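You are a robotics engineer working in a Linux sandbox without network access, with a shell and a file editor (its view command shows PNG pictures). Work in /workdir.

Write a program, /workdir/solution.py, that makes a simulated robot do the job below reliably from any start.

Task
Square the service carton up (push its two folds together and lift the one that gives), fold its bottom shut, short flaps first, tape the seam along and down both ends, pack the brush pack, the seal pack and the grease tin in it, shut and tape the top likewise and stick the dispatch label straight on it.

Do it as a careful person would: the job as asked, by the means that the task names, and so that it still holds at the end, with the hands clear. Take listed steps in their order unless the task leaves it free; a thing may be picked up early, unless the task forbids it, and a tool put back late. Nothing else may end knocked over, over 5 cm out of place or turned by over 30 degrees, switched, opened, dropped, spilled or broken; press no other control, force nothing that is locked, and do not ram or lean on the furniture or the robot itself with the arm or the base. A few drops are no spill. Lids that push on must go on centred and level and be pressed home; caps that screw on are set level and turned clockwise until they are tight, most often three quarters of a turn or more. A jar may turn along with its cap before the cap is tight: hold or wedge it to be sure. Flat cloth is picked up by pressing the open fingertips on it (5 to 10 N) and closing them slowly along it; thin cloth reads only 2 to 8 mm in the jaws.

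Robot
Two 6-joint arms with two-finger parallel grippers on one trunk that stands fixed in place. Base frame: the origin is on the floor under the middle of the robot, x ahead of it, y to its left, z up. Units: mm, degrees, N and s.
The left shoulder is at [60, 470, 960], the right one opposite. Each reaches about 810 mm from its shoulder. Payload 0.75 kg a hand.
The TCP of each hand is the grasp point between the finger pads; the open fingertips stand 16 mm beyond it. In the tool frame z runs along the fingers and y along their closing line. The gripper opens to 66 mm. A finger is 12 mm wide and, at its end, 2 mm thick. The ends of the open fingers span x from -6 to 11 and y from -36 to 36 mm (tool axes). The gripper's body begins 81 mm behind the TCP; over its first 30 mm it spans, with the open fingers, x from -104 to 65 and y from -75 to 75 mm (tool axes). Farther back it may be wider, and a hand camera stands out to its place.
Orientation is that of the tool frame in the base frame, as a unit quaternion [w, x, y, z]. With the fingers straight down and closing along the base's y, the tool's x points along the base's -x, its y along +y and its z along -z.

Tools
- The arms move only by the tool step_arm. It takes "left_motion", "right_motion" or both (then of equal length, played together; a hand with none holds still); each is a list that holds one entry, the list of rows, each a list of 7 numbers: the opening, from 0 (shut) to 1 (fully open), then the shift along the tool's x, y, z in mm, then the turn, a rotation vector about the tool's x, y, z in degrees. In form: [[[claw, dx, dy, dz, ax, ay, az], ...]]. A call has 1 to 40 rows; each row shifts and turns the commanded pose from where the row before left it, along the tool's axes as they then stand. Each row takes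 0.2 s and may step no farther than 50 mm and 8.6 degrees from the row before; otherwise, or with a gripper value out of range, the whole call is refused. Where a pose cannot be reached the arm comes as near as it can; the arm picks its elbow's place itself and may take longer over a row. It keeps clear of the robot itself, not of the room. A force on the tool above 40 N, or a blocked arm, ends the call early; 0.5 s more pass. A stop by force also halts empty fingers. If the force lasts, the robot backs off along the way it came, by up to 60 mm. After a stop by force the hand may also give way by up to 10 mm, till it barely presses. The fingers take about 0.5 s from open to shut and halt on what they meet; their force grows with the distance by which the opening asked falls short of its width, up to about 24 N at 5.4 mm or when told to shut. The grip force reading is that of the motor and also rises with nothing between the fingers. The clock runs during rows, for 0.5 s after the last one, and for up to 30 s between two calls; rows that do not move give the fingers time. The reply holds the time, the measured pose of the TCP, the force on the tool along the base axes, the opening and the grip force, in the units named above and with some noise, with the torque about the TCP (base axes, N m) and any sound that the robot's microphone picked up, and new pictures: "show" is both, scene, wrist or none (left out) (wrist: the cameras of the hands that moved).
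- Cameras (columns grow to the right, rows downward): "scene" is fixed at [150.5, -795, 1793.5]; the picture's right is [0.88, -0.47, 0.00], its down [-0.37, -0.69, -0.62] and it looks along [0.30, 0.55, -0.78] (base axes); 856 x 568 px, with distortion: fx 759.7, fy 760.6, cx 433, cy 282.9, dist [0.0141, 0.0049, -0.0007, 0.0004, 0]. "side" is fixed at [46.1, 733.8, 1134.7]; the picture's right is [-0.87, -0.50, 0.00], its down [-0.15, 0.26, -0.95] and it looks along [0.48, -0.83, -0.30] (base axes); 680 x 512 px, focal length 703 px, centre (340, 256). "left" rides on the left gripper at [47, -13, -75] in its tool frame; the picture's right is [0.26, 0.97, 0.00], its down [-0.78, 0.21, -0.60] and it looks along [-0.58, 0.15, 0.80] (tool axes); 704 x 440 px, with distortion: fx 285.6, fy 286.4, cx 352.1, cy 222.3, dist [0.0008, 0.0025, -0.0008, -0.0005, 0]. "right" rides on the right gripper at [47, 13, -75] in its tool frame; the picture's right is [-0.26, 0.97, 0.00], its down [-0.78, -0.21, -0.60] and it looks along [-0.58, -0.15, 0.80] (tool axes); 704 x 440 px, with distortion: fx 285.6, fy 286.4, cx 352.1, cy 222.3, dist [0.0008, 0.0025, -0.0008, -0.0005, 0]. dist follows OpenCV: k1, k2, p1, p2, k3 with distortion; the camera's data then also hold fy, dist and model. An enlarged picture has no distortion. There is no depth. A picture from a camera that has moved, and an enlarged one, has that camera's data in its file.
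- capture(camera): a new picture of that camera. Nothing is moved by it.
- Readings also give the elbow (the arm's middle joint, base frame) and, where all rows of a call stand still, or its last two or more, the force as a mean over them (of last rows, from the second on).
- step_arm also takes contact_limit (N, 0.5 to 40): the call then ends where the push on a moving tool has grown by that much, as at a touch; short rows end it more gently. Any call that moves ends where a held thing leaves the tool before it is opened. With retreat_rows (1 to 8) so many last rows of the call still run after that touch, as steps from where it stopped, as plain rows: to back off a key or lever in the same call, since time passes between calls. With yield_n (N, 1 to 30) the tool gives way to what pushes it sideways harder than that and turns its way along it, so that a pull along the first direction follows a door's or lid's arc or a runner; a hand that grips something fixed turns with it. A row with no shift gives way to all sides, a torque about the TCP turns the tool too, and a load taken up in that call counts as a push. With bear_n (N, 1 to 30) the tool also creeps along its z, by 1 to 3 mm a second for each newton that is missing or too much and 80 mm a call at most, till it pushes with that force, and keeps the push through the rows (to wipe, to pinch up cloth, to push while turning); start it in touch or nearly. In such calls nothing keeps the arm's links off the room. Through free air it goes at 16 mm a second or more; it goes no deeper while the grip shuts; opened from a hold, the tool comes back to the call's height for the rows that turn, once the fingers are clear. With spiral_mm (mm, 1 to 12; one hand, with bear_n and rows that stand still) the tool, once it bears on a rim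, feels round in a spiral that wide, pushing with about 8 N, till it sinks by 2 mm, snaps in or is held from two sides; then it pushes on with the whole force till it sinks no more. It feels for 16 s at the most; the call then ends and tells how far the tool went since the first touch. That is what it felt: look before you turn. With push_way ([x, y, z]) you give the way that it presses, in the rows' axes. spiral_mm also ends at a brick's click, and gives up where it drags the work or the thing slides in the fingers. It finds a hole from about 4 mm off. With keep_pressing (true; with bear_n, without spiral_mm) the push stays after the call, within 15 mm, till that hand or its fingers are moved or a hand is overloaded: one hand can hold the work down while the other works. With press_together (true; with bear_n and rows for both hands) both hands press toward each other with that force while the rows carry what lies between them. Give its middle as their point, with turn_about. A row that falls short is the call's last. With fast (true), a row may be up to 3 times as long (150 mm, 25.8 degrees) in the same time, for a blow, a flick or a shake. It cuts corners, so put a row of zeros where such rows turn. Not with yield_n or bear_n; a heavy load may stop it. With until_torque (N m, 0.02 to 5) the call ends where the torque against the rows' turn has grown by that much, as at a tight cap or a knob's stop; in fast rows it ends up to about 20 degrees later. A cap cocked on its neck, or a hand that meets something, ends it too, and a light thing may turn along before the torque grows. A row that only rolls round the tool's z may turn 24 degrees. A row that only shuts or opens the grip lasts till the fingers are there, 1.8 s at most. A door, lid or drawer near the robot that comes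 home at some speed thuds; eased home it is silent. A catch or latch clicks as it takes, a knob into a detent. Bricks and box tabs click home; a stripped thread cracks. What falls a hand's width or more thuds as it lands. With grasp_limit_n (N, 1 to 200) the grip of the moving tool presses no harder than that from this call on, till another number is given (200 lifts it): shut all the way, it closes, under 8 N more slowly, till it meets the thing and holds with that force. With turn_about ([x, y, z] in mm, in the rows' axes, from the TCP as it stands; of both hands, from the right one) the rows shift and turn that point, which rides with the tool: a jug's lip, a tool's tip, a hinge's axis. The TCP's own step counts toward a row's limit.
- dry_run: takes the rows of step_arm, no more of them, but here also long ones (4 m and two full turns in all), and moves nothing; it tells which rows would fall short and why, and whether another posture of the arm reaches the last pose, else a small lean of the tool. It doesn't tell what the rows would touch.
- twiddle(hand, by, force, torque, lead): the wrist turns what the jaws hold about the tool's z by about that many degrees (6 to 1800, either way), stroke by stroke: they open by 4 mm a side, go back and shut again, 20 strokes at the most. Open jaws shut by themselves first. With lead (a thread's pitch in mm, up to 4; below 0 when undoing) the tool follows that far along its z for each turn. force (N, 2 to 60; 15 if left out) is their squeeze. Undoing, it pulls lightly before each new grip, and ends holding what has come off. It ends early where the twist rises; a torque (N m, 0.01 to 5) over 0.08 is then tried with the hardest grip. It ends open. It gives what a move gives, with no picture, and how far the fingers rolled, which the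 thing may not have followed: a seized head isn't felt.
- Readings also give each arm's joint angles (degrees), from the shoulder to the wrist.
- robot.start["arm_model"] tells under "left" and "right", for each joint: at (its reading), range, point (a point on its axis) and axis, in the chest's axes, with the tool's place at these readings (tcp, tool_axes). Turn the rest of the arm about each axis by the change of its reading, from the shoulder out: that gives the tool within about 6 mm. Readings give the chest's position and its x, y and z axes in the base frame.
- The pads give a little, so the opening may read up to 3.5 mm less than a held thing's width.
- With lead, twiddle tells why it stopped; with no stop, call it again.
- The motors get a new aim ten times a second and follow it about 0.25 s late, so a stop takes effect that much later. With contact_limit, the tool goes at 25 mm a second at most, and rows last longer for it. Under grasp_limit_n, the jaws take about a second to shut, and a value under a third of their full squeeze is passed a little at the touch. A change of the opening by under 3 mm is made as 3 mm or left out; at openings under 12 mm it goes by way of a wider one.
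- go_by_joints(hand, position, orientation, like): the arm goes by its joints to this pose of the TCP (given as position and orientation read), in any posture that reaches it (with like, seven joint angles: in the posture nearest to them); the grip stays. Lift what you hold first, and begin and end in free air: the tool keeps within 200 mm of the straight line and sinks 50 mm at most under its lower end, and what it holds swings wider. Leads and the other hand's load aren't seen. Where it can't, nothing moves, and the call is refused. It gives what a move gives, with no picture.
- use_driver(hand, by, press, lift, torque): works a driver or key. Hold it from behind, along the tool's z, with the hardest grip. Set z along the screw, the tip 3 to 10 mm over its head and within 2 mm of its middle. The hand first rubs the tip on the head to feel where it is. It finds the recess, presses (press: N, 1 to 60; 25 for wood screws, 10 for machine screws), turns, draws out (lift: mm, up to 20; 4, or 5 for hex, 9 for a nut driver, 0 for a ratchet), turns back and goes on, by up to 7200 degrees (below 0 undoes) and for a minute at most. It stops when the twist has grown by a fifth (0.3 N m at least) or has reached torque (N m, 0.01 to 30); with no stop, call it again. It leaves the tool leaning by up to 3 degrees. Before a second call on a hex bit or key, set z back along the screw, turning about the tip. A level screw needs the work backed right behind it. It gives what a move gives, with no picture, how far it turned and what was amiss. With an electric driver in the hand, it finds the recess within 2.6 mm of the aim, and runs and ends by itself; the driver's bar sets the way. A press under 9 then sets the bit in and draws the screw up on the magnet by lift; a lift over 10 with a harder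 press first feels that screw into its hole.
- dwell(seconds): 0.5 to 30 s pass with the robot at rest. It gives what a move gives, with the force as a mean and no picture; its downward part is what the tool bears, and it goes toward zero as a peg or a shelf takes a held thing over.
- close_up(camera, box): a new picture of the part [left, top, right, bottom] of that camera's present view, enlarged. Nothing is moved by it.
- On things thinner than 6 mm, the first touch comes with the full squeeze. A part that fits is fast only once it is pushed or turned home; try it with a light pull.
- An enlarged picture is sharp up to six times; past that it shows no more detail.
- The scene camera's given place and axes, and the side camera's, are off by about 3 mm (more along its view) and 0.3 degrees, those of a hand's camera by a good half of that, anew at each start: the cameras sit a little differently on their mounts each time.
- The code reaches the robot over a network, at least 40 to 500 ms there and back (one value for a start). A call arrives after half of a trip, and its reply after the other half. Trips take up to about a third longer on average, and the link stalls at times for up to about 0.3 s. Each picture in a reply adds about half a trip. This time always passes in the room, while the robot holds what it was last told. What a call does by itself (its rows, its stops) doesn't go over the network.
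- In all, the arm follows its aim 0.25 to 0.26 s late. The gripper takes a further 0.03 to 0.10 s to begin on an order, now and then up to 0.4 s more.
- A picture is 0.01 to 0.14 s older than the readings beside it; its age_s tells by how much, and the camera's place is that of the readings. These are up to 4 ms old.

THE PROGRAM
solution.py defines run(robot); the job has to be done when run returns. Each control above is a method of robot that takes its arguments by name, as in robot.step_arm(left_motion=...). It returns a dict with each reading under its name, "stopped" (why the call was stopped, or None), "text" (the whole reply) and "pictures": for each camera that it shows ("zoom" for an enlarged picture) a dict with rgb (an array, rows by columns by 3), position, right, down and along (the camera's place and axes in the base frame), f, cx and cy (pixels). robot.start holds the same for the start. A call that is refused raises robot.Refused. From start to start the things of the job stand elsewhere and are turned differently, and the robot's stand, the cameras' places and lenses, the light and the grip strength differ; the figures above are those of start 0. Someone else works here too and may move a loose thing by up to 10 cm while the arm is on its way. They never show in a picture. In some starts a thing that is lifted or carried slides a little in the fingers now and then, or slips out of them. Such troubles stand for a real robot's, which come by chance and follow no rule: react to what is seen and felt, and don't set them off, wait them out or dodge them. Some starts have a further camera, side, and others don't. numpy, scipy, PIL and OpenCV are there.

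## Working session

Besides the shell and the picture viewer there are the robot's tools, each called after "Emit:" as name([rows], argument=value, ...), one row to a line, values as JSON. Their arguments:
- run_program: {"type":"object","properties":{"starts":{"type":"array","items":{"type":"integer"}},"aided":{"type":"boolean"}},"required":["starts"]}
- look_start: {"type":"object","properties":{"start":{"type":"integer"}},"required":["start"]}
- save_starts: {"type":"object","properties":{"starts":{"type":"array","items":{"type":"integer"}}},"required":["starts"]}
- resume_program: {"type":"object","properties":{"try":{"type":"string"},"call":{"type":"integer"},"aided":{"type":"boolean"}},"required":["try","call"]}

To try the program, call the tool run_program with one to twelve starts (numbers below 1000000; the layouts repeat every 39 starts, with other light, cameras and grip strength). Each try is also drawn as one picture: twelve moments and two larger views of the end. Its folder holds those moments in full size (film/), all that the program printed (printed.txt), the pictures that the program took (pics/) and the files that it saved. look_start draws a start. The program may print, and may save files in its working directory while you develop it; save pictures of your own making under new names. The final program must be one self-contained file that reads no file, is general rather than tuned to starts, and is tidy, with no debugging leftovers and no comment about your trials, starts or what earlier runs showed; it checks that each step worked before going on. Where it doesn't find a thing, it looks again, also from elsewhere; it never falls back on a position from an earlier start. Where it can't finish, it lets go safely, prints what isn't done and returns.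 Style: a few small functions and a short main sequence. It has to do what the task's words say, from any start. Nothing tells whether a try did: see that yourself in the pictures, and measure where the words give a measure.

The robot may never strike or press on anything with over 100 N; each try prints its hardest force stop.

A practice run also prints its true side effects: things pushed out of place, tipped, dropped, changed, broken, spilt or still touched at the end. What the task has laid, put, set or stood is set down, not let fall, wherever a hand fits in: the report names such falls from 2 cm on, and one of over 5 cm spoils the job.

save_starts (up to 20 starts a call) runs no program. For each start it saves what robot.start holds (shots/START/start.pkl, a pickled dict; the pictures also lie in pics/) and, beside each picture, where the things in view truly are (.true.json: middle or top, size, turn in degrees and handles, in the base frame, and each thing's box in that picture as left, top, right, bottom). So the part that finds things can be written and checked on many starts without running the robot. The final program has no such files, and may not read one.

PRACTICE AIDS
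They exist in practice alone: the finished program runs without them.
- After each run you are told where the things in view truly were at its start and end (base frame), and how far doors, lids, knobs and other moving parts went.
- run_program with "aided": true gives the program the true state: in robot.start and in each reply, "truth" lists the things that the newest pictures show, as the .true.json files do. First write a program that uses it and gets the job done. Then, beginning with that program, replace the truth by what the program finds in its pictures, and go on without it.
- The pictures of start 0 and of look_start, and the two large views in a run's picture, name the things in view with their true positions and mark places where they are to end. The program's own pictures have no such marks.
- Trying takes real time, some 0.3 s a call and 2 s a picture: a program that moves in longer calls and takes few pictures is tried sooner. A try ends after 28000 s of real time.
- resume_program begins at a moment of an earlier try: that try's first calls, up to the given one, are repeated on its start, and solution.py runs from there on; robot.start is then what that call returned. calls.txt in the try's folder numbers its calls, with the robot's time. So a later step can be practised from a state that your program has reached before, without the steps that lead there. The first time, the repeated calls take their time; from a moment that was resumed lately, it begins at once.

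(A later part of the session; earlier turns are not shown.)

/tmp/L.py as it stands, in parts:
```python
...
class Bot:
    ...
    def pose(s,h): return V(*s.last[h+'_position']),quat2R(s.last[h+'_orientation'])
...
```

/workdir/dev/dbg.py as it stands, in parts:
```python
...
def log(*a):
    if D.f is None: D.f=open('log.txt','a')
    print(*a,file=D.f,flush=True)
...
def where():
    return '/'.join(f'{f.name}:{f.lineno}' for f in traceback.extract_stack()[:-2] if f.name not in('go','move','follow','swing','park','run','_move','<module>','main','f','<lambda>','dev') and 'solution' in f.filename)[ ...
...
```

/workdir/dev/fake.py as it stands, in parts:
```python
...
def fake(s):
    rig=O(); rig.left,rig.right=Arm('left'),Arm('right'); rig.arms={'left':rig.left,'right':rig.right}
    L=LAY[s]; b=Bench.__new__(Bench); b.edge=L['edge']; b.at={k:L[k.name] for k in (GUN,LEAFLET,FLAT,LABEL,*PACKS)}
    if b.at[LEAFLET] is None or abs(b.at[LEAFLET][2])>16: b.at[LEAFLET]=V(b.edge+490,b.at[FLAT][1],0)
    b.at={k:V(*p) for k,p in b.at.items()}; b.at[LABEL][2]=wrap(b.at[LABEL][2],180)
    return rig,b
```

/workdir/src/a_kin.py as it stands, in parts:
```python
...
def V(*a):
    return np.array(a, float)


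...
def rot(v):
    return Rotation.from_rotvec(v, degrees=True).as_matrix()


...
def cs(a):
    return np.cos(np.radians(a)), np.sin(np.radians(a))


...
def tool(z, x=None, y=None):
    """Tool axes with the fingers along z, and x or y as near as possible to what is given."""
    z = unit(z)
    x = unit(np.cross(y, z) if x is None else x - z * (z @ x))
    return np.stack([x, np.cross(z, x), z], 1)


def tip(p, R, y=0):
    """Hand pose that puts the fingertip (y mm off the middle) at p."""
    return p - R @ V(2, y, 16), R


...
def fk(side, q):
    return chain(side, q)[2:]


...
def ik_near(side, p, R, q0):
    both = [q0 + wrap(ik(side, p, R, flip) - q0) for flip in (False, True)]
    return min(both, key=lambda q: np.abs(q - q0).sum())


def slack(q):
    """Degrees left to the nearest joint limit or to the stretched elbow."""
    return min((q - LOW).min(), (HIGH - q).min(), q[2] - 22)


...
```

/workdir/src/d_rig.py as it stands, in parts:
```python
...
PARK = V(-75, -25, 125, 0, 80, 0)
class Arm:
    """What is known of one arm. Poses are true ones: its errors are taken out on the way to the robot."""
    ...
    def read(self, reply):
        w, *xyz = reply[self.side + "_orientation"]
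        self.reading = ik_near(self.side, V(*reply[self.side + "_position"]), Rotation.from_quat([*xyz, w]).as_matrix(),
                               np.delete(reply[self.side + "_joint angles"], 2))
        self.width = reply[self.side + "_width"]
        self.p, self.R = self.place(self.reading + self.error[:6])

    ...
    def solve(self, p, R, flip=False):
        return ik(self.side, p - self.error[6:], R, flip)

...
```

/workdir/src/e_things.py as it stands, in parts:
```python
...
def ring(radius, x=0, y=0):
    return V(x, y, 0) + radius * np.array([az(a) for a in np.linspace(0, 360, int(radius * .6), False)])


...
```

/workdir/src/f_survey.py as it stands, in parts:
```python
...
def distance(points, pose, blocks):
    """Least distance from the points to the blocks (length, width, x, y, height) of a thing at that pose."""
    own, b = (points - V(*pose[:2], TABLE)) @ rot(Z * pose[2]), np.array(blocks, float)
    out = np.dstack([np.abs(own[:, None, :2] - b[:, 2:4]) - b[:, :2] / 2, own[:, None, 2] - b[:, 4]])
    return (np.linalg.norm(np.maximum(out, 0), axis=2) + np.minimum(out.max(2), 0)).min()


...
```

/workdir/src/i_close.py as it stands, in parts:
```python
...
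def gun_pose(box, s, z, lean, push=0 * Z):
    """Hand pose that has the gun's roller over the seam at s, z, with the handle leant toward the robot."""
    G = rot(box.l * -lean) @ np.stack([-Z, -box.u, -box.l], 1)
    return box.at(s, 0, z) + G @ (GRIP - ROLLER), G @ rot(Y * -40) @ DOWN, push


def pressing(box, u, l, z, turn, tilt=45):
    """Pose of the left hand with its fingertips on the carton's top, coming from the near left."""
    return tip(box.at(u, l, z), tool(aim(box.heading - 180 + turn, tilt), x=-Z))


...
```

```bash
cd /workdir; cat dev/e5.py dev/e6.py dev/e9.py dev/h0.py dev/e12.py dev/e13.py
```

```text
def tip(p,R,y=0): return (p-R@V(2,y,16),R)
def run(robot):
    b=Bot(robot); c=b.truth['carton']; u=rot([0,0,c['yaw']])@X; n=np.cross(Z,u); o=V(*c['centre'][:2],0)-110*u-25*n
    def RL(t): return tool(rot(n*-t)@-Z,x=-n)
    def RR(t): return tool(rot(n*t)@-Z,x=-n)
    def L(s,z,t): return (*tip(o+s*u+z*Z,RL(t)),0)
    def Rr(s,z,t): return (*tip(o+s*u+z*Z,RR(t)),0)
    def st():
        T=b.truth; b.log('    ',T['carton']['centre'],T['carton']['tilt'],[T[k]['now'] for k in T if 'wall' in k]); return max(b.truth[k]['now']%176 for k in b.truth if k in('left wall','right wall'))
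    M=o+185*u+780*Z; TL=33
    b.go(left=L(-20,860,15)); b.go(left=L(-20,756,15),v=100); b.go(left=L(-20,728,15),v=25,contact_limit=10)
    z=b.pose('left')[0][2]-L(0,0,15)[0][2]; b.go(left=L(30,z,15),v=40,free=False); b.go(left=L(15,770,TL),v=40,free=False)
    c=b.truth['carton']; u=rot([0,0,c['yaw']])@X; n=np.cross(Z,u); o=V(*c['centre'][:2],0)-110*u-25*n; st()
    b.go(right=Rr(395,860,33))
    b.go(left=L(-20,756,TL),right=Rr(395,756,33),v=100)
    b.go(left=L(-20,728,TL),v=25,contact_limit=10)
    b.go(right=Rr(395,728,33),v=25,contact_limit=10)
    zl=b.pose('left')[0][2]-L(0,0,TL)[0][2]; zr=b.pose('right')[0][2]-Rr(0,0,33)[0][2]
    b.log(zl,zr)
    t,z=33,8
    b.go(left=L(-20,zl-1,TL),right=Rr(395,zr+z,t),v=40)
    b.go(left=L(12,zl-1,TL),right=Rr(358,zr+z,t),v=25,free=False); st()
    b.go(left=L(14,zl-1,TL),right=Rr(356,zr+z+20,t),v=25,free=False); st()
    def arc(th,d,t):
        a=np.radians(th); ph=np.arctan2(150*np.sin(a),220+150*np.cos(a)) if th<76 else np.radians(70)
        return Rr(220+150*np.cos(a)-d*np.cos(ph)+3*np.sin(a),zr+2+150*np.sin(a)-d*np.sin(ph),t)
    P=[(20,7,30),(30,5,25),(45,4,20),(60,4,12),(75,4,5)]
    b.go(left=[L(d,zl-1,TL+th*.1) for th,d,t in P],right=[arc(*p) for p in P],v=50,free=False); st()
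    def fork(th,w,t,ds,dz):
        a=np.radians(th); R=RR(t); P=o+(220+150*np.cos(a)+3*np.sin(a)+ds)*u+(zr+5+150*np.sin(a)+dz)*Z
        return (P-R@V(2,w/2+2,16),R,w/66)
    w=30
    b.go(right=[fork(75,w*k/4,5+28*k/4,-2,-4) for k in(1,2,3,4)],v=25,w=15,free=False,tag='open'); st(); b.snap('a',o+250*u+860*Z,200)
    b.go(right=[fork(75,w,33,-2,6),fork(75,w,33,-26,6)],v=25,free=False,tag='over'); st(); b.snap('b',o+250*u+860*Z,200)
    b.go(right=fork(75,w,33,-26,-4),v=25,free=False,tag='press'); st()
    b.go(left=[L(-15,zl+15,TL+7),L(-70,zl+90,TL),L(-130,zl+220,TL)],v=100,free=False); st()
    for th in (90,105,120,135): b.go(right=fork(th,w,33,-26,-4),v=40,free=False,tag=str(th)); st()
    b.snap('s',M,480)
    b.go(right=[fork(th,w,33,-26,-3) for th in(120,105,90)],v=40,free=False); st()
    b.go(right=fork(90,w,33,-26,40),v=40,free=False); st()
    b.call('dwell',seconds=5); st()
    b.call('dwell',seconds=20); st()
    b.snap('t',M,480)
def tip(p,R,y=0): return (p-R@V(2,y,16),R)
def run(robot):
    b=Bot(robot); b.pic('scene'); T=b.seen; c=T['carton']; u=rot([0,0,c['yaw']])@X; n=np.cross(Z,u)
    F=V(*T['back bottom flap']['centre']); B0=np.stack([u,n,Z],1); C=F+88*n-76*Z
    R=rot(u*-25)@tool(rot(Z*25)@n,x=SX*u); p=F-13*n+23*Z
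    b.go(right=(b.pose('right')[0]+V(-60,-60,110),b.pose('right')[1],.6))
    q=p-23*Z-5*n; b.swing('right',q-45*n+150*Z,R); b.go(right=(q-45*n,R)); b.go(right=[(q,R),(p,R)],v=60); b.grip('right',0,5); b.carton()
    def hand(c,ph,yaw):
        M=rot(Z*yaw)@rot(u*-ph); k=ph/90; return c+M@(p+k*(F-18*n-p)-C),M@rot(u*25*k)@R
    G=V(400,-220,0); P=[]
    for ph in range(10,91,10):
        a=np.radians(ph); q=C+(G-C)*ph/90; q[2]=742+126*np.sin(a)+75*np.cos(a)+25*ph/90; P.append(hand(q,ph,0))
    b.go(right=P[:4],v=100,w=25); b.carton(); b.snap('a',G+850*Z,500)
    b.go(right=P[4:],v=100,w=25); b.carton(); b.snap('b',G+850*Z,500)
    Y_=165-c['yaw']-360
    b.go(right=[hand(G+893*Z,90,Y_*k/8) for k in range(1,9)],v=100,w=30); b.carton()
    b.go(right=hand(G+867*Z,90,Y_),v=30); b.carton(); b.grip('right',.4,3); p2,R2=b.pose('right'); b.go(right=(p2+90*Z,R2)); b.snap('c',G+850*Z,500)
SX=1
def tip(p,R,y=0): return (p-R@V(2,y,16),R)
def run(robot):
    b=Bot(robot); b.claw['right']=0
    def flap(name,m,hold=0):
        b.pic('scene'); T=b.seen; W=V(*T[name+' wall']['centre']); O=V(*T[{'left':'right','right':'left'}[name]+' wall']['centre']); a=unit(T[name+' bottom flap']['axis']); e=np.cross(a,Z); e*=np.sign(e@(O-W)); H=W+46.5*Z+1.5*e; k=np.cross(Z,e)
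        s=a*np.sign(-a[1]); ph0=T[name+' bottom flap']['now']
        def P(ph,off=0):
            t=np.interp(ph,[0,60,110],[35,35,0]); l=.33*(1-t/35); R=rot(k*t)@tool(-Z*np.cos(l)-s*np.sin(l),x=s)
            q=rot(k*ph)@(75*Z-4*e)-rot(k*59)@Z*np.interp(ph,[0,59],[10,18]) if ph<59 else rot(k*ph)@(np.interp(ph,[60,120,160],[57,57,57])*Z-4*e)
            return (*tip(H+q+off*Z-s*18*(1-t/35),R),0)
        b.go(right=(b.pose('right')[0]*V(1,1,0)+1090*Z,b.pose('right')[1],0)); b.go(right=[P(ph0,80),P(ph0,15)],v=120)
        b.go(right=[P(p) for p in np.arange(ph0,m+1,8)],v=30,tag=f'{name}{m}'); b.carton()
        for i in range(hold//30): b.call('dwell',seconds=30)
        b.carton()
        b.go(right=[P(p,6) for p in np.arange(m,m-50,-10)]+[P(m-50,70)],v=60,free=False); b.carton()
    flap('right',148,30); flap('right',148,60); flap('right',148,120); b.call('dwell',seconds=30); b.carton(); flap('left',148,120); b.call('dwell',seconds=30); b.carton(); b.go(right=(b.pose('right')[0]+100*Z,b.pose('right')[1]))
def tip(p,R,y=0): return (p-R@V(2,y,16),R)
def cs(a): return np.cos(np.radians(a)),np.sin(np.radians(a))
def az(a): return rot(Z*a)@X
def box(b,pic=True):
    if pic: b.pic('scene')
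    T=b.seen; F=V(*T['carton']['centre']); B=V(*T['back wall']['centre']); u=az(T['carton']['yaw']); u*=np.sign(-u[0])
    return (F+B)/2+50.5*Z,u,np.cross(u,Z)
def lpinch(C,u,l,th,lean=65,back=0,up=0):
    c,s=cs(th); d=c*Z-s*l; n=c*l+s*Z; cl,sl=cs(lean); z=-(sl*u+cl*d); R=tool(z,x=-d)
    return (C+73.3*l+1.7*n+58*d+95*u-back*z+up*Z,R)
def fp(H,e,ph,r,out=0):
    c,s=cs(ph); return H+r*(c*Z+s*e)+out*(s*Z-c*e)
def aim(a,tilt): c,s=cs(tilt); return s*az(a)-c*Z
def run(robot):
    b=Bot(robot); b.claw['right']=0; C,u,l=box(b); b.log(C,u)
    b.go(right=(b.pose('right')[0]*V(1,1,0)+1100*Z-80*Y,b.pose('right')[1],1))
    b.claw['left']=.6
    b.swing('left',*lpinch(C,u,l,0,back=50,up=60)); b.go(left=lpinch(C,u,l,0,back=45),v=80); b.go(left=lpinch(C,u,l,0),v=50); b.grip('left',0,5); b.carton()
    C1=V(400,-150,C[2]); u1=az(165); l1=np.cross(u1,Z)
    b.go(left=lpinch(C1,u1,l1,0,up=2),v=50,free=False); C,u,l=box(b); b.carton(); b.log(C,u)
    R=tool(-Z,x=l)
    P=lambda z:tip(C-38*l+z*Z,R)
    b.swing('right',*P(130)); b.go(right=P(25),v=80)
    for z in(-12,-24,-35): b.go(right=P(z),v=30,free=z==-12,tag=f'wedge{z}'); b.carton()
    b.snap('w',C,300)
    for a0,a1 in((0,15),(15,30),(30,45)): b.go(left=[lpinch(C1,u1,l1,p,up=-3*min(1,p/15)) for p in np.linspace(a0,a1,4)],v=25,free=False,tag=f'L{a1}'); b.carton()
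    b.snap('x',C,300)
    b.go(right=(*P(-20),.6),free=False); b.go(right=P(140),v=100,free=False); b.carton(); b.snap('y',C,300)
def run(robot):
    b=Bot(robot); b.claw['right']=0; b.claw['left']=0; C,u,l=box(b); b.log(C,u)
    def P(ph,off=0,F=0):
        R=rot(np.cross(Z,l)*np.interp(ph,[0,45,90],[20,10,-15]))@tool(-Z,x=u)
        return (*tip(fp(C-73.3*l+5*u,l,ph,np.interp(ph,[0,45,90],[62,62,55]),np.interp(ph,[0,45,70],[22,8,3]))+off*(Z-.3*l),R),0,-F*Z)
    b.go(right=P(0,70),v=120,w=60); b.go(right=P(0,0),v=80); b.carton()
    b.go(right=[P(p,0,min(12,p/7)) for p in np.linspace(0,91,12)],v=40); b.carton()
    b.grip('left',.4,3); p,R0=b.pose('left'); b.go(left=(p+50*u+20*Z,R0)); b.carton()
    C,u,l=box(b); a=np.degrees(np.arctan2(-u[1],-u[0])); RL=tool(aim(a-25,48),x=-Z); sg=np.sign(RL[:,1]@l)
    L=lambda ph,off=0,F=0:(fp(C+73.3*l+40*u,-l,ph,50,4)+off*(Z+.5*l)-RL@V(2,sg*34,16),RL,1,F*(fp(0*Z,-l,ph,0,-1)))
    b.go(left=[(p+50*u+100*Z,R0,1),L(15,60)],v=100); b.go(left=L(15,0),v=60); b.carton()
    b.snap('b',C,300)
    for a0,a1 in((15,50),(50,90)): b.go(left=[L(p,0,p/12) for p in np.linspace(a0,a1,5)],v=40,free=a0==15,tag=f'L{a1}'); b.carton()
    b.go(left=L(90,0,18),free=False); b.carton()
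    b.go(right=P(90,100),free=False); b.snap('c',C,300)
    getgun(b)
```

```bash
cd /workdir; cat dev/g0.py dev/g3.py dev/t8.py dev/t9.py dev/t10.py dev/l2.py dev/l3.py; cat dev/fake.py /tmp/t8.py dev/off.py
```

```text
def tip(p,R,y=0): return (p-R@V(2,y,16),R)
ROLLER=V(141.5,-50.5,0); GRIP=V(-40,-17.5,-5)
def REL(t): return rot(Y*-t)@tool(-Z,x=-X)
def gun(P,az,gam):
    a=rot([0,0,az])@X; G=rot(-a*gam)@np.stack([-Z,np.cross(a,Z),-a],1)
    return P+G@(GRIP-ROLLER),G@REL(40)
def getgun(b):
    b.go(right=(V(400,-430,1000),DOWN,1)); b.pic('right')
    g=b.seen.get('red tape gun',{'centre':[550,-436],'yaw':-9}); G=rot([0,0,g['yaw']]); o=V(*g['centre'][:2],769); R=G@REL(35); p=o+G@GRIP
    b.go(right=(p+70*Z,R,.65),v=100); b.go(right=(p,R),v=60); b.grip('right',0,5)
    b.go(right=[(p+80*Z,R),(V(430,-430,1050),R)],v=100); b.pic('right'); b.thing('red tape gun')
def pivot(b,h,pt,P,p1,R1,flip,n=30):
    """joint-space turn to (p1,R1) while the tool point pt stays at P"""
    q0=b.near(h,*b.pose(h),b.joints(h)); q1=ik(h,p1,R1,flip)[0]; W=[]
    for k in np.linspace(0,1,n+1)[1:]:
        q=q0+(q1-q0)*k
        for i in range(8):
            A,O,p,R=chain(h,q); c=p+R@pt; q[:3]+=np.degrees(np.linalg.solve(np.cross(A,c-O)[:3].T,P-c))
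        W.append(chain(h,q)[2:])
    b.log('pivot',q0,q1); return W
RP=REL(40).T@(ROLLER-GRIP)
def run(robot):
    b=Bot(robot); b.claw['right']=0; b.push['left']=-18*Z; b.anchor('left'); C,u,l=box(b); A=np.degrees(np.arctan2(u[1],u[0]))-90
    G=lambda s,z,g=0,F=0*Z:(*gun(C+s*u+(z-6)*Z+4*l,A,g),0,F)
    def st():
        b.pic('side'); t=b.truth.get('red tape gun'); p,R=b.pose('right')
        if t:
            c=V(*t['centre']); h=V(*t['handles'][0]); g=np.degrees(np.arctan2((h-c)@u,(h-c)[2]))-11.2; c_,s_=cs(g)
            b.log('     gun gam',round(g),'roller',V((c-C)@u-141.5*s_+50.5*c_,(c-C)@l,(c-C)[2]-141.5*c_-50.5*s_),t['tilt'],'q',b.joints('right'))
    b.swing('right',*gun(V(500,-380,980),A,0),v=120); b.go(right=G(-145,40),v=100); b.go(right=G(-140,-40),v=60); b.go(right=G(-130,-40),v=30)
    b.go(right=G(-76,-40),v=25,free=False)
    b.go(right=[G(-76,-10),G(-125,-10)],v=30,free=False); st()
    b.go(right=[G(-125,25),G(-95,28,-5)],v=50); b.go(right=[G(-95,14,-5),G(-95,14,-5,-20*Z)],v=25); st()
    b.go(right=G(-25,14,-5,-20*Z),v=30,free=False); st(); b.zoom('side',C-80*u,160,'b')
    p,R=b.pose('left'); RL=tool(aim(-70,42),x=-Z); L=lambda z,F=0:(*tip(C+62*l+10*u+z*Z,RL),0,-F*Z)
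    b.go(left=[(p,R),(p+45*Z,R),(p+45*Z+70*l,R,0),L(30)],v=80,free=False); b.go(left=[L(3),L(3,18)],v=40); b.carton()
    for s,F in((0,18),(25,16),(50,14),(75,12),(104,10)): b.go(right=G(s,14,-5,-F*Z),v=40,free=False,tag=f'F{F}'); st()
    b.go(right=G(108,45,0),v=40,free=False); st(); b.snap('d',C+0*u,300)
    b.go(right=G(108,70,12)); q0=b.near('right',*b.pose('right'),b.joints('right'))
    for j6 in(8,):
        q=q0.copy(); q[4]=j6; q[2]-=10; b.go(right=[chain('right',q0+(q-q0)*k)[2:] for k in np.linspace(0,1,10)]); b.log(b.joints('right'))
    q=b.near('right',*b.pose('right'),b.joints('right'))
    for steps in([-2]*8,[-4]*4,[-8]*2,[-16],[-30]):
      for miss in(0,1,3):
        p,R=chain('right',q)[2:]; rows=[]; qq=q.copy()
        for d in steps:
            qq[4]+=d; p1,R1=chain('right',qq)[2:]; R1=R1@rot(V(miss,0,0)); rows.append([0.,*map(float,R.T@(p1-p)),*map(float,rv(R.T@R1))]); p,R=p1,R1
        r=robot.dry_run(right_motion=[rows]); b.log(steps,miss,r['text'][:330].replace('\n','|'))
def run(robot):
    b=Bot(robot); b.claw['right']=0; b.push['left']=-18*Z; b.anchor('left'); C,u,l=box(b); A=np.degrees(np.arctan2(u[1],u[0]))-90
    G=lambda s,z,g=0,F=0*Z:(*gun(C+s*u+(z-6)*Z+4*l,A,g),0,F)
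    def st():
        b.pic('side'); t=b.truth.get('red tape gun'); p,R=b.pose('right')
        if t:
            c=V(*t['centre']); h=V(*t['handles'][0]); g=np.degrees(np.arctan2((h-c)@u,(h-c)[2]))-11.2; c_,s_=cs(g)
            b.log('     gun gam',round(g),'roller',V((c-C)@u-141.5*s_+50.5*c_,(c-C)@l,(c-C)[2]-141.5*c_-50.5*s_),t['tilt'],'q',b.joints('right'))
    P=C+108*u+45*Z; W=pivot(b,'right',RP,P,*gun(P,A,66),True,40); Q=[]; q=b.q['right']
    for w in W: q=b.near('right',*w,q); Q.append(q)
    i=max(k for k,q in enumerate(Q) if q[4]>7); j=min(k for k,q in enumerate(Q) if q[4]<-7)
    b.go(right=W[:i+1],v=200); st(); b.snap('a',C+110*u,400)
    r=b.jump('right',*W[j],np.insert(Q[j],2,0)); st()
    b.go(right=W[j+1:],v=200); st(); b.snap('b',C+110*u,400)
    b.go(right=[G(140,35,68),G(140,-12,72)],v=60); st()
    b.go(right=[G(124,-12,72),G(110,-12,74,-6*u)],v=25); st()
    b.go(right=G(110,-55,74,-6*u),v=25,free=False); st(); b.snap('c',C+110*u,260)
    for g in(55,45,35,25): b.go(right=G(112,-55,g,-4*u),v=60,w=15,free=False); st()
    b.snap('d',C+110*u,260)
def run(robot):
    b=Bot(robot); b.claw['right']=0; b.push['left']=-18*Z; b.anchor('left'); C,u,l=box(b); A=np.degrees(np.arctan2(u[1],u[0]))-90
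    G=lambda s,z,g=0,F=0*Z:(*gun(C+s*u+(z-6)*Z+4*l,A,g),0,F)
    def st():
        b.pic('side'); t=b.truth.get('red tape gun'); p,R=b.pose('right')
        if t:
            c=V(*t['centre']); h=V(*t['handles'][0]); g=np.degrees(np.arctan2((h-c)@u,(h-c)[2]))-11.2; c_,s_=cs(g)
            b.log('     gun gam',round(g),'roller',V((c-C)@u-141.5*s_+50.5*c_,(c-C)@l,(c-C)[2]-141.5*c_-50.5*s_),t['tilt'],'q',b.joints('right'))
    b.go(right=[G(140,35,68),G(140,-3,74)],v=60); st()
    b.go(right=[G(124,-3,74),G(112,-3,76,-3*u)],v=25); st()
    b.go(right=G(112,-30,76,-3*u),v=25,free=False); st(); b.snap('c',C+110*u,200)
    for g in(55,45,38,32,26,20): b.go(right=G(112,-38,g,-3*u),v=60,w=15,free=False); st()
    b.snap('d',C+110*u,200)
    b.go(right=G(100,-38,20,-3*u),v=30,w=15,free=False); st()
    b.go(right=G(100,-50,20,-3*u),v=30,w=15,free=False); st()
    for s in(130,160,190,220): b.go(right=G(s,-30,20),v=60,w=15,free=False); st()
    b.snap('e',C+110*u,300)
def lab(E,d,pitch,psi,depth):
    k=np.cross(Z,d); M=rot(k*pitch); n=M@Z; z=M@rot(Z*psi)@d; R=tool(z,y=-n)
    return (E+depth*d-14*z-R@V(2,0,0),R)
def run(robot):
    b=Bot(robot); b.claw['right']=0; b.claw['left']=0; C,u,l=box(b)
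    p,R=b.pose('right'); b.go(right=(p+V(0,-60,120),R))
    p,R=b.pose('left'); b.go(left=[(p+80*Z,R),(p+V(0,200,140),R)]); b.pic('scene')
    t=b.seen['dispatch label']; P=V(*t['centre']); d=az(t['yaw']+90); E=P-57*d
    b.claw['left']=.5; L=lambda E,p=15:lab(E,d,p,-25,8)
    b.swing('left',*L(E-50*d+80*Z),flip=True); b.go(left=L(E-35*d),v=60); b.pic('left','w1'); b.snap('a',E,160)
    b.go(left=L(E),v=20,contact_limit=12); b.snap('b',E,160); b.pic('left','w2'); b.grip('left',0,6); b.snap('c',E,160); b.thing('dispatch label')
    b.go(left=L(E-10*d+25*Z),v=30); b.snap('d',E,160); b.thing('dispatch label'); b.thing('label feeder')
    b.go(left=L(E-30*d+130*Z),v=40); b.snap('e',E+80*Z,240); b.pic('left','w3'); b.thing('dispatch label'); b.thing('label feeder')
def lab(E,d,pitch,psi,depth):
    k=np.cross(Z,d); M=rot(k*pitch); n=M@Z; z=M@rot(Z*psi)@d; R=tool(z,y=-n)
    return (E+depth*d-14*z-R@V(2,0,0),R)
def run(robot):
    b=Bot(robot); b.claw['right']=0; b.claw['left']=0; C,u,l=box(b); d=-u; E=C+70*u+15*l
    L=lambda E,p=15,c=0:(*lab(E,d,p,-25,8),c)
    def st(n): b.snap(n,C+10*u,220); b.thing('dispatch label')
    p,R=b.pose('right'); b.go(right=(p+V(0,-200,0),R))
    p,R=b.pose('left'); b.go(left=(p+V(-60,0,90),R)); b.go(left=L(E+100*Z-12*u),v=100); st('a')
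    b.go(left=L(E+55*Z-12*u),v=40); st('b')
    b.go(left=L(E+30*Z-4*u,20),v=30); st('c')
    b.go(left=L(E+10*Z,28),v=20); st('d')
    b.go(left=[L(E+10*Z,28,.12)]*4); st('e')
    b.go(left=L(E+16*Z+30*u,28,.12),v=20); st('f')
    b.go(left=L(E+66*Z+40*u,28,0),v=60); st('g')
LAY=pickle.load(open('/workdir/dev/lay.pkl','rb')); LAY[1]['tape gun']=V(550,-436,-9)
class O: pass
def fake(s):
    rig=O(); rig.left,rig.right=Arm('left'),Arm('right'); rig.arms={'left':rig.left,'right':rig.right}
    L=LAY[s]; b=Bench.__new__(Bench); b.edge=L['edge']; b.at={k:L[k.name] for k in (GUN,LEAFLET,FLAT,LABEL,*PACKS)}
    if b.at[LEAFLET] is None or abs(b.at[LEAFLET][2])>16: b.at[LEAFLET]=V(b.edge+490,b.at[FLAT][1],0)
    b.at={k:V(*p) for k,p in b.at.items()}; b.at[LABEL][2]=wrap(b.at[LABEL][2],180)
    return rig,b
exec(open('/workdir/dev/off.py').read())
L,R=Arm('left'),Arm('right')
def sl(a,pose,flip=False): return slack(a.solve(*pose[:2],flip))
def keys(x,y,T):
    hi,lo=Box((x,y,T),ON_FLAPS),Box((x,y,T),ON_BOTTOM); I=np.eye(3)
    return dict(h=sl(L,pressing(hi,40,0,0,-45)),a=sl(L,pressing(hi,0,20,0,-80)),f=sl(L,squeeze_pose(lo,1,lo.at(0,0,-50),I,-25)),F=sl(R,squeeze_pose(lo,-1,lo.at(0,0,-50),I,-25)),
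      s=sl(L,squeeze_pose(hi,1,hi.at(0,0,-50),I,65)),S=sl(R,squeeze_pose(hi,-1,hi.at(0,0,-50),I,65)),
      g=sl(R,gun_pose(hi,-145,34,0)),n=sl(R,gun_pose(hi,112,-36,72),True),N=sl(R,gun_pose(lo,112,-36,68),True),c=sl(R,gun_pose(lo,112,-44,38),True),t=sl(R,gun_pose(hi,104,8,-5)))
for T in(160,170,180):
    print('T',T)
    for x in(480,450,420,390,360,330):
        o=''
        for y in(-60,-90,-120,-150,-180,-210,-240):
            k=keys(x,y,T); m=min(k,key=k.get); o+=f' {m}{k[m]:4.0f}'
        print(x,o)
hi=Box((400,-160,175),ON_FLAPS); lo=Box((400,-160,175),ON_BOTTOM)
for r in(65,40,20,0,-25): print(r,L.solve(*squeeze_pose(hi,1,hi.at(0,0,-50),np.eye(3),r)),R.solve(*squeeze_pose(hi,-1,hi.at(0,0,-50),np.eye(3),r)))
print(gun_pose(hi,0,0,30)[0], hand_points(*gun_pose(lo,112,-36,68)[:2],20)[:,2].min())
import pickle,sys,time,glob
for f in sorted(glob.glob('/workdir/src/[a-z]_*.py')): exec(open(f).read())
np.set_printoptions(precision=1,suppress=True,linewidth=200)
def draw(v,model,x,col=(0,255,0),im=None,s=1):
    if im is None: im=cv2.resize((255*(v.rgb[...,::-1]/255.)**.75).astype(np.uint8),None,fx=s,fy=s)
    E,F=model(x)
    for a,b in E:
        P=a+(b-a)*np.linspace(0,1,int(norm(b-a)/6)+2)[:,None]; P=P[~hidden(v.p,P,F)&((P-v.p)@v.R[:,2]>30)]
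        for u in v.project(P)*s+(s-1)/2: cv2.circle(im,(int(round(u[0])),int(round(u[1]))),1,col,-1)
    return im
def montage(ims,cols,w,out='/tmp/m.png'):
    h=max(int(i.shape[0]*w/i.shape[1]) for i in ims); o=np.zeros((h*((len(ims)+cols-1)//cols),w*cols,3),np.uint8)
    for k,i in enumerate(ims):
        hh=int(i.shape[0]*w/i.shape[1]); o[k//cols*h:k//cols*h+hh,k%cols*w:k%cols*w+w]=cv2.resize(i,(w,hh),interpolation=cv2.INTER_AREA)
    cv2.imwrite(out,o)
def loadrun(d):
    L,seen,err=pickle.load(open(d+'/views.pkl','rb')); out=[]
    for k in L:
        p,R=k['given']; K=k['K']
        v=View(k['name'],dict(rgb=cv2.imdecode(k['jpg'],1)[...,::-1],f=K[0,0],fy=K[1,1],cx=K[0,2],cy=K[1,2],dist=k['dist'],position=p,right=R[:,0],down=R[:,1],along=R[:,2]),k['q']).correct(err)
        v.tag,v.n,v.truth,v.seen=k['tag'],k['n'],k['truth'],k['seen']; out.append(v)
    if 'left wood' not in err:
        for n in list(err): err[n+' wood']=wood_tone([v for v in out if v.name==n])
        [v.correct(err) for v in out]
    return out,seen,err
def show(v): return (255*(v.rgb[...,::-1]/255.)**.75).astype(np.uint8)
```

View /workdir/start0/pics/000_scene.png

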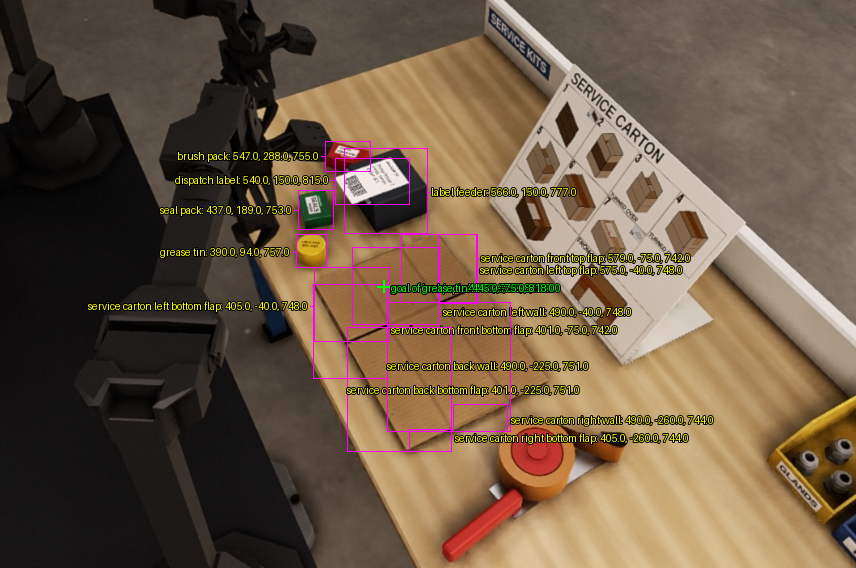

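```bash
cd /workdir
cat > /tmp/t9.py <<'E'
exec(open('/workdir/dev/off.py').read())
L,R=Arm('left'),Arm('right')
def sl(a,pose,flip=False): return slack(a.solve(*pose[:2],flip))
def sq(box,sign,ang,way,cam,z):
    M=rot(box.l*way*ang); tilt=38*cs(ang)[0]; c,s=cs(tilt)
    Rr=tool(-sign*c*box.l-s*Z,x=cam*Z)
    return tip(V(*box.pose[:2],z)+M@(sign*75*box.l-30*Z),M@Rr)
def path(a,sign,box,way,cam):
    out=[]; q=None
    for ang in range(0,181,15):
        z=866+(791-866)*ang/180+ 95*cs(ang)[1]
        p=sq(box,sign,ang,way,cam,z)
        q=a.solve(*p) if q is None else ik_near(a.side,*p,q); out.append(q)
    return np.array(out)
hi=Box((400,-170,170),ON_FLAPS)
for way in(1,-1):
  for cam in(1,-1):
    for a,s in((L,1),(R,-1)):
        Q=path(a,s,hi,way,cam); print(way,cam,a.side,round(min(map(slack,Q))),Q[0].round(),Q[6].round(),Q[-1].round())
def keys(x,y,T):
    hi,lo=Box((x,y,T),ON_FLAPS),Box((x,y,T),ON_BOTTOM)
    return dict(h=sl(L,pressing(hi,40,0,0,-45)),a=sl(L,pressing(hi,10,58,0,-80)),
      g=sl(R,gun_pose(hi,-140,30,-5)),w=sl(R,gun_pose(hi,-76,-16,0)),n=sl(R,gun_pose(hi,112,-36,72),True),N=sl(R,gun_pose(lo,112,-36,68),True),c=sl(R,gun_pose(lo,112,-44,38),True),t=sl(R,gun_pose(hi,104,8,-5)))
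for T in(150,160,170,180):
    print('T',T)
    for x in(450,420,390,360,330):
        o=''
        for y in(-90,-120,-150,-180,-210,-240):
            k=keys(x,y,T); m=min(k,key=k.get); o+=f' {m}{k[m]:4.0f}'
        print(x,o)
print(gun_pose(hi,0,0,0), gun_pose(hi,0,0,70))
E
python3 /tmp/t9.py
```

```text
1 1 left -95 [46. 54. 60. 60. 48. 91.] [ 44.  49.  80. 113.  64. 136.] [ 46.  55.  59.  60.  47. 270.]
1 1 right -42 [ 11.  18. 131.  85.  48.  40.] [  4.  23. 140. 104.  86. 106.] [ 11.  21. 131.  87.  47. 217.]
1 -1 left 8 [ 46.  54.  59.  59.  48. -88.] [ 44.  50.  79. 112.  64. -43.] [46. 55. 60. 61. 47. 89.]
1 -1 right 28 [  11.   18.  131.   84.   48. -139.] [  4.  24. 139. 103.  86. -74.] [ 11.  21. 131.  87.  47.  36.]
-1 1 left -11 [46. 54. 60. 60. 48. 91.] [ 40.  59.  58. 105.  63. -31.] [ 46.  55.  59.  60.  47. -90.]
-1 1 right 32 [ 11.  18. 131.  85.  48.  40.] [  1.  28. 127. 100.  85. -66.] [  11.   21.  131.   87.   47. -143.]
-1 -1 left -96 [ 46.  54.  59.  59.  48. -88.] [  41.   58.   60.  106.   63. -212.] [  46.   55.   60.   61.   47. -271.]
-1 -1 right -149 [  11.   18.  131.   84.   48. -139.] [   2.   28.  128.  101.   85. -246.] [  11.   21.  131.   87.   47. -324.]
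T 150
450  a   8 a -11 a -11 a -11 h -11 h -11
420  t  16 a  12 a -11 a -11 a -11 h -11
390  t  10 t  16 a  12 a -11 a -11 h -11
360  t   4 t   9 t  15 a  10 a -11 a -11
330  t  -4 t   1 t   7 t  14 a   3 a -11
T 160
450  g -11 g -11 g -11 a -11 h -11 h -11
420  g   2 g  12 g  17 a  -4 a -11 h -11
390  g  24 g  29 a  24 a  17 a -11 h -11
360  t  27 n  31 a  29 a  23 a  15 a -11
330  t  21 t  26 n  27 n  26 a  21 a   6
T 170
450  g -11 g -11 g -11 g -11 h -11 h -11
420  g -11 g -11 g -11 g -11 h -11 h -11
390  g -11 g  -3 g   9 g  15 h  10 h -11
360  g  16 g  23 g  28 h  25 h  17 h -11
330  g  31 n  32 n  30 h  28 h  20 h -11
T 180
450  g -11 g -11 g -11 g -11 h -11 h -11
420  g -11 g -11 g -11 g -11 h -11 h -11
390  g -11 g -11 g -11 g -11 h -11 h -11
360  g -11 g -11 g  -3 g   9 h  -0 h -11
330  g   5 g  16 g  23 c  21 h  10 h -11
(array([ 433.4, -170.8, 1098.5]), array([[ 0.1,  1. ,  0.1],
       [ 0.6, -0.2,  0.8],
       [ 0.8,  0. , -0.6]]), array([0., 0., 0.])) (array([ 244. , -137.4, 1010.1]), array([[-0.6,  0.3,  0.7],
       [ 0.8, -0.1,  0.6],
       [ 0.3,  0.9, -0.2]]), array([0., 0., 0.]))
```

```bash
cd /workdir; cat > /tmp/t10.py <<'E'
exec(open('/workdir/dev/off.py').read())
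from scipy.optimize import differential_evolution
def dense(width):
    w=width/2; P=[]
    for b in(-16,-8,0,15,30,50,65):
        k=(b+16); 
        for x in(-6-.27*min(k,70),10+.22*min(k,70)):
            for s in(1,-1): P.append((x,s*min(75,w+2+.44*k),-b)); P.append((x,s*w,-b))
    for xs,ys,bs in(((-28,25),(0,40,75),(65,95)),((-104,-80,-50),(22,),(90,130)),((65,45),(30,),(65,90)),((-25,25),(25,),(150,200))):
        P+=[(x,s*y,-b) for x,y,b in itertools.product(xs,ys,bs) for s in(1,-1)]
    return np.array(P,float)
# box frame: x=u, y=l, z above table
def clear(P,spread):
    d=np.minimum(1e3,np.where(P[:,2]<176,106-np.abs(P[:,0]),np.hypot(np.maximum(106-np.abs(P[:,0]),0),P[:,2]-176)))
    y=np.abs(P[:,1])-71; z=P[:,2]-105; c,s=cs(spread)
    t=np.clip(y*s+z*c,0,75); e=np.hypot(y-t*s,z-t*c); out=(y*c-z*s>0)&(t<75)
    e=np.where((z<0),-y,np.where(out,-e,e))
    return min(d.min(),e.min())
K=[('seal',70,52,26),('brush',80,45,30),('tin',50,50,34)]
def ev(x,spread,order,verbose=False):
    m=[]; done=[]
    for i,k in enumerate(order):
        n,Lg,W,H=K[k]; u,l,yaw,al,be,off=x[6*i:6*i+6]
        if n=='tin': off=0
        M=rot(Z*yaw)@rot(Y*be); C=V(u,l,8+abs(W/2*cs(be)[1]))
        Rr=rot(X*-al)@tool(-Z,x=Y); p=V(0,off,H-14)-16*Rr[:,2]
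        P=C+(p+dense(W+8)@Rr.T)@M.T
        c=clear(P,spread)
        body=C+(np.array([(a*W/2,b*Lg/2,0) for a in(-1,0,1) for b in(-1,-.5,0,.5,1)]) if n!='tin' else ring(25))@M.T
        cb=min(106-np.abs(body[:,0]).max(),71-np.abs(body[:,1]).max())
        cp=min([99]+[distance(np.r_[P,body]+V(0,0,740),ps,bl) for ps,bl in done])
        done.append(((u,l,yaw),[(W,Lg,0,0,H+8)])); m+=[c,cb,cp]
    if verbose: print(np.array(m)); print(x.reshape(3,6))
    m=np.array(m); return 2*np.log(np.exp(-m/2).sum())
for spread,bmax in((35,0.01),(35,8),(45,8)):
  for order in((0,1,2),(2,0,1)):
    r=differential_evolution(ev,[(-80,80),(-50,50),(-25,25),(0,32),(-bmax,bmax),(-14,14)]*3,args=(spread,order),maxiter=130,popsize=6,seed=1,polish=False,tol=1e-4,recombination=.9,mutation=(.4,.7))
    print(spread,bmax,order,round(-r.fun,1)); ev(r.x,spread,order,True)
E
timeout 500 python3 /tmp/t10.py
```

```text
35 0.01 (0, 1, 2) -11.4
[ -1.7  19.1  99.   -0.5  24.8  -3.5   3.1  33.6 -11.4]
[[ 26.1 -13.2   9.    8.1  -0.    6.5]
 [-28.   -4.1   5.9   7.2  -0.   -1.8]
 [ 26.1 -12.4   3.    9.5   0.   -7.6]]
35 0.01 (2, 0, 1) -7.0
[-4.9 31.3 99.   1.7 -4.6 -4.6  1.3 18.4  1.2]
[[ 34.8  14.8   0.    0.   -0.    9. ]
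 [ 29.4 -40.6   0.   22.2  -0.   -7.3]
 [-28.5 -10.2  -6.7  11.9   0.   -3.5]]
35 8 (0, 1, 2) -4.6
[ 9.4 -1.5 99.  -2.4 15.1 -0.4 -1.8 32.1  0.3]
[[  7.9 -37.5   0.   21.5   0.2  -0.3]
 [-40.2  15.6  -0.7   2.5   4.2 -10.3]
 [ 44.6  14.4   5.6   0.   -7.9 -11. ]]
35 8 (2, 0, 1) -6.0
[-1.6 33.9 99.   0.1  4.3 -4.1 -1.1  0.4 -3.7]
[[-47.7 -10.1  -1.9  13.5   8.    0.3]
 [ -0.8 -25.5 -18.   12.7   8.   14. ]
 [ 54.3 -24.9  25.   26.4  -8.   -6.9]]
45 8 (0, 1, 2) -6.5
[ 7.1 -0.5 99.  -1.2 12.2 -2.8 -3.3 31.6 -5.2]
[[  5.1 -35.9   1.5  12.3  -0.1  13.9]
 [-49.6 -13.1 -24.8   5.3   8.   14. ]
 [ 49.7 -13.4   3.3  17.7  -8.   -1.5]]
45 8 (2, 0, 1) -5.0
[ 0.1 31.7 99.  -1.7  1.3 -1.8 -1.7 23.2 -2.5]
[[  0.1  14.8 -16.3   0.    8.   -1.5]
 [ 46.8 -34.    1.6  11.   -8.    5.4]
 [-46.8  -7.4  -1.1   7.9   8.  -14. ]]
```

```bash
cd /workdir; cat > /tmp/t11.py <<'E'
src=open('/tmp/t10.py').read().split("K=[")[0]; exec(src)
def c(u,l,z,al,be,w,spread):
    Rr=rot(Y*-be)@rot(X*-al)@tool(-Z,x=Y); P=V(u,l,z)-16*Rr[:,2]+dense(w)@Rr.T
    return clear(P,spread)
for spread in(20,30,40):
    print(spread)
    for al in(5,10,15,20,25,30,35):
        print(al,' '.join(f'{c(0,l,22,al,0,58,spread):4.0f}' for l in range(-56,9,6)),'|',' '.join(f'{c(38,l,24,al,10,0,spread):4.0f}' for l in range(-56,9,6)))
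print(list(range(-56,9,6)))
E
python3 /tmp/t11.py
```

```text
20
5  -64  -58  -52  -47  -41  -36  -30  -24  -19  -13   -7 |  -65  -59  -54  -48  -42  -37  -31  -26  -20  -14   -9
10  -51  -46  -40  -34  -29  -23  -18  -12   -6   -5  -11 |  -53  -47  -41  -36  -30  -24  -19  -13   -8   -7  -13
15  -39  -33  -27  -22  -16  -10   -5   -4  -10  -15  -21 |  -40  -34  -29  -23  -17  -12   -6   -5  -11  -17  -23
20  -26  -20  -15   -9   -3   -0   -6  -12  -18  -24  -30 |  -27  -22  -16  -10   -5   -0   -6  -12  -18  -24  -30
25  -13   -7   -2    4   -1   -7  -13  -19  -25  -31  -37 |  -14   -9   -3    3   -1   -7  -13  -19  -25  -31  -37
30    0    6    6   -0   -6  -12  -18  -24  -30  -36  -42 |   -1    4    4   -0   -6  -12  -18  -24  -30  -36  -42
35   10    7    1   -5  -11  -17  -23  -29  -35  -41  -47 |    3    3    1   -5  -11  -17  -23  -29  -35  -41  -47
30
5  -53  -48  -43  -37  -32  -27  -22  -17  -11   -6   -5 |  -55  -49  -44  -39  -34  -29  -24  -18  -13   -8   -5
10  -40  -35  -30  -24  -19  -14   -9   -4    1   -5  -11 |  -42  -37  -31  -26  -21  -16  -11   -6   -0   -5  -11
15  -27  -22  -17  -12   -6   -1    2   -3   -8  -14  -19 |  -29  -24  -19  -13   -8   -3    1   -5  -11  -17  -23
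20  -14   -9   -4    1    6   -0   -6  -12  -18  -24  -30 |  -16  -11   -6   -1    5   -0   -6  -12  -18  -24  -30
25   -1    4    9    5   -1   -7  -13  -19  -25  -31  -37 |   -3    2    5    5   -1   -7  -13  -19  -25  -31  -37
30   10   12    6   -0   -6  -12  -18  -24  -30  -36  -42 |    4    4    4   -0   -6  -12  -18  -24  -30  -36  -42
35   10    7    1   -5  -11  -17  -23  -29  -35  -41  -47 |    3    3    1   -5  -11  -17  -23  -29  -35  -41  -47
40
5  -23  -36  -31  -27  -22  -17  -13   -8   -4    1   -5 |  -43  -38  -34  -29  -24  -20  -15  -11   -6   -1   -5
10  -28  -23  -18  -14   -9   -5    0    5    1   -5  -11 |  -30  -25  -21  -16  -11   -7   -2    2    1   -5  -11
15  -15  -10   -5   -1    4    7    2   -2   -7  -12  -17 |  -17  -13   -8   -3    1    6    1   -5  -11  -17  -23
20   -2    3    7   12    6   -0   -6  -12  -18  -24  -30 |   -5    0    5    6    6   -0   -6  -12  -18  -24  -30
25   10   15   11    5   -1   -7  -13  -19  -25  -31  -37 |    5    5    5    5   -1   -7  -13  -19  -25  -31  -37
30   10   12    6   -0   -6  -12  -18  -24  -30  -36  -42 |    4    4    4   -0   -6  -12  -18  -24  -30  -36  -42
35   10    7    1   -5  -11  -17  -23  -29  -35  -41  -47 |    3    3    1   -5  -11  -17  -23  -29  -35  -41  -47
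[-56, -50, -44, -38, -32, -26, -20, -14, -8, -2, 4]
```

```bash
cd /workdir
cat > /tmp/t12.py <<'E'
exec(open('/workdir/dev/off.py').read()); exec(open('/workdir/dev/fake.py').read())
print(fk('right',PARK)[0])
for s in range(39):
    rig,b=fake(s); print(s,int(b.edge),*[k.name[:4]+str(b.at[k].round().astype(int)).replace('  ',' ') for k in (FLAT,GUN,LABEL,LEAFLET,*PACKS)])
E
python3 /tmp/t12.py | sed 's/\[ /[/g; s/  */ /g'
```

```text
[117.7 -685.4 1005.2]
0 292 flat[490 -150 -90] tape[482 -445 12] disp[540 150 0] leaf[785 -138 0] seal[437 189 -103] brus[547 288 131] grea[390 94 -34]
1 252 flat[422 -140 -100] tape[550 -436 -9] disp[525 218 -1] leaf[758 -106 -3] seal[433 399 -142] brus[335 120 16] grea[553 334 23]
2 204 flat[349 -351 83] tape[450 -614 -12] disp[506 -1 -17] leaf[761 -230 5] seal[291 48 1] brus[310 187 70] grea[305 -101 1]
3 296 flat[494 -236 -79] tape[556 -525 26] disp[544 84 20] leaf[786 -236 0] seal[435 185 82] brus[378 35 -43] grea[547 266 74]
4 296 flat[490 -250 -90] tape[487 -555 21] disp[540 50 0] leaf[786 -250 0] seal[395 95 7] brus[395 10 -6] grea[386 198 -5]
5 304 flat[489 -204 -63] tape[551 -496 33] disp[521 95 9] leaf[797 -134 9] seal[520 226 100] brus[425 149 -113] grea[500 329 67]
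6 208 flat[417 -366 79] tape[386 -656 11] disp[443 -51 -1] leaf[693 -350 0] seal[295 -101 -11] brus[393 145 68] grea[297 79 0]
7 296 flat[450 -270 -98] tape[536 -536 17] disp[452 76 9] leaf[742 -174 -8] seal[416 264 115] brus[350 64 -108] grea[592 222 180]
8 300 flat[534 -314 75] tape[582 -627 11] disp[556 -29 6] leaf[783 -266 -9] seal[403 72 64] brus[386 -52 -69] grea[518 131 0]
9 252 flat[475 -301 -62] tape[455 -648 -7] disp[547 -24 -1] leaf[763 -238 -1] seal[438 50 58] brus[294 -99 -88] grea[417 160 1]
10 248 flat[474 -316 84] tape[443 -645 10] disp[468 37 30] leaf[714 -210 -9] seal[321 71 -7] brus[336 -26 4] grea[330 148 0]
11 304 flat[490 -200 -90] tape[485 -498 0] disp[540 100 0] leaf[794 -200 0] seal[361 140 71] brus[395 60 -6] grea[362 260 18]
12 252 flat[446 -239 60] tape[479 -525 21] disp[505 35 30] leaf[760 -166 3] seal[482 195 76] brus[336 44 27] grea[385 168 0]
13 296 flat[431 -328 -75] tape[545 -586 2] disp[574 -11 -21] leaf[784 -262 6] seal[606 123 -166] brus[445 -44 57] grea[468 61 131]
14 292 flat[486 -300 -89] tape[480 -604 9] disp[533 1 0] leaf[784 -302 0] seal[428 123 46] brus[543 152 -93] grea[393 -33 0]
15 296 flat[478 -173 -103] tape[566 -439 -3] disp[564 152 7] leaf[700 -138 0] seal[409 282 -6] brus[362 147 -49] grea[364 364 -124]
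16 296 flat[490 -250 -90] tape[494 -545 13] disp[540 50 0] leaf[786 -250 0] seal[498 192 -44] brus[433 1 -93] grea[408 209 148]
17 252 flat[440 -200 -90] tape[437 -505 12] disp[490 100 0] leaf[736 -202 0] seal[403 181 15] brus[303 32 -78] grea[303 224 -46]
18 244 flat[434 -299 -98] tape[529 -547 -1] disp[512 63 -8] leaf[734 -299 0] seal[353 134 116] brus[327 -26 61] grea[516 195 -123]
19 252 flat[436 -320 -69] tape[459 -648 -14] disp[436 -9 6] leaf[781 -190 9] seal[322 97 176] brus[409 125 74] grea[482 248 -86]
20 292 flat[458 -190 -110] tape[537 -485 3] disp[597 102 -12] leaf[837 -130 -5] seal[442 102 127] brus[410 250 -95] grea[489 282 -77]
21 204 flat[396 -273 -94] tape[412 -540 24] disp[494 96 -20] leaf[719 -158 -15] seal[298 150 -2] brus[335 25 84] grea[403 251 136]
22 244 flat[413 -268 78] tape[442 -546 10] disp[526 19 -3] leaf[698 -294 5] seal[312 177 -27] brus[370 52 51] grea[463 256 0]
23 244 flat[424 -259 -99] tape[493 -561 0] disp[446 27 -8] leaf[717 -198 -6] seal[336 295 58] brus[357 152 13] grea[555 202 141]
24 208 flat[325 -170 -102] tape[419 -494 8] disp[417 146 -18] leaf[698 -170 0] seal[423 265 0] brus[293 130 -103] grea[454 364 -72]
25 248 flat[440 -250 -90] tape[431 -552 6] disp[490 50 0] leaf[735 -246 0] seal[394 10 10] brus[419 259 -136] grea[521 164 105]
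26 300 flat[426 -264 85] tape[516 -571 13] disp[602 46 -22] leaf[842 -262 0] seal[463 132 -47] brus[597 179 -47] grea[430 15 0]
27 304 flat[500 -307 -61] tape[528 -612 27] disp[604 -40 3] leaf[847 -250 5] seal[376 60 -28] brus[410 -65 -17] grea[399 200 -1]
28 296 flat[498 -233 -60] tape[512 -536 15] disp[564 64 3] leaf[786 -290 7] seal[556 233 -166] brus[469 47 -105] grea[426 234 -128]
29 252 flat[473 -310 -80] tape[494 -588 12] disp[547 -13 -8] leaf[734 -262 0] seal[320 146 -124] brus[356 1 23] grea[462 184 -98]
30 296 flat[477 -239 73] tape[493 -520 18] disp[575 96 -4] leaf[797 -166 8] seal[470 186 6] brus[448 67 -30] grea[449 289 0]
31 248 flat[448 -250 -82] tape[546 -530 0] disp[418 96 8] leaf[731 -214 0] seal[314 159 -126] brus[317 49 1] grea[422 261 -79]
32 296 flat[487 -224 -97] tape[586 -543 -18] disp[507 131 3] leaf[786 -224 0] seal[395 209 -70] brus[404 49 -12] grea[547 284 129]
33 292 flat[440 -300 -90] tape[423 -606 7] disp[490 0 0] leaf[782 -300 0] seal[297 142 -98] brus[419 194 -172] grea[467 108 23]
34 304 flat[471 -260 -124] tape[530 -548 13] disp[518 99 -11] leaf[740 -118 -5] seal[370 175 -69] brus[405 55 36] grea[494 222 -80]
35 248 flat[420 -189 -88] tape[433 -500 13] disp[490 100 0] leaf[738 -189 0] seal[366 116 -73] brus[497 232 -100] grea[346 231 120]
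36 204 flat[412 -292 -65] tape[446 -569 8] disp[460 98 -9] leaf[724 -230 -7] seal[332 88 139] brus[374 -37 -7] grea[341 264 -160]
37 252 flat[385 -315 78] tape[493 -574 29] disp[450 47 12] leaf[761 -274 -9] seal[316 51 15] brus[335 -70 -12] grea[401 195 0]
38 256 flat[440 -200 -90] tape[445 -491 13] disp[490 100 0] leaf[746 -200 0] seal[294 198 2] brus[425 316 -18] grea[410 221 -177]
```

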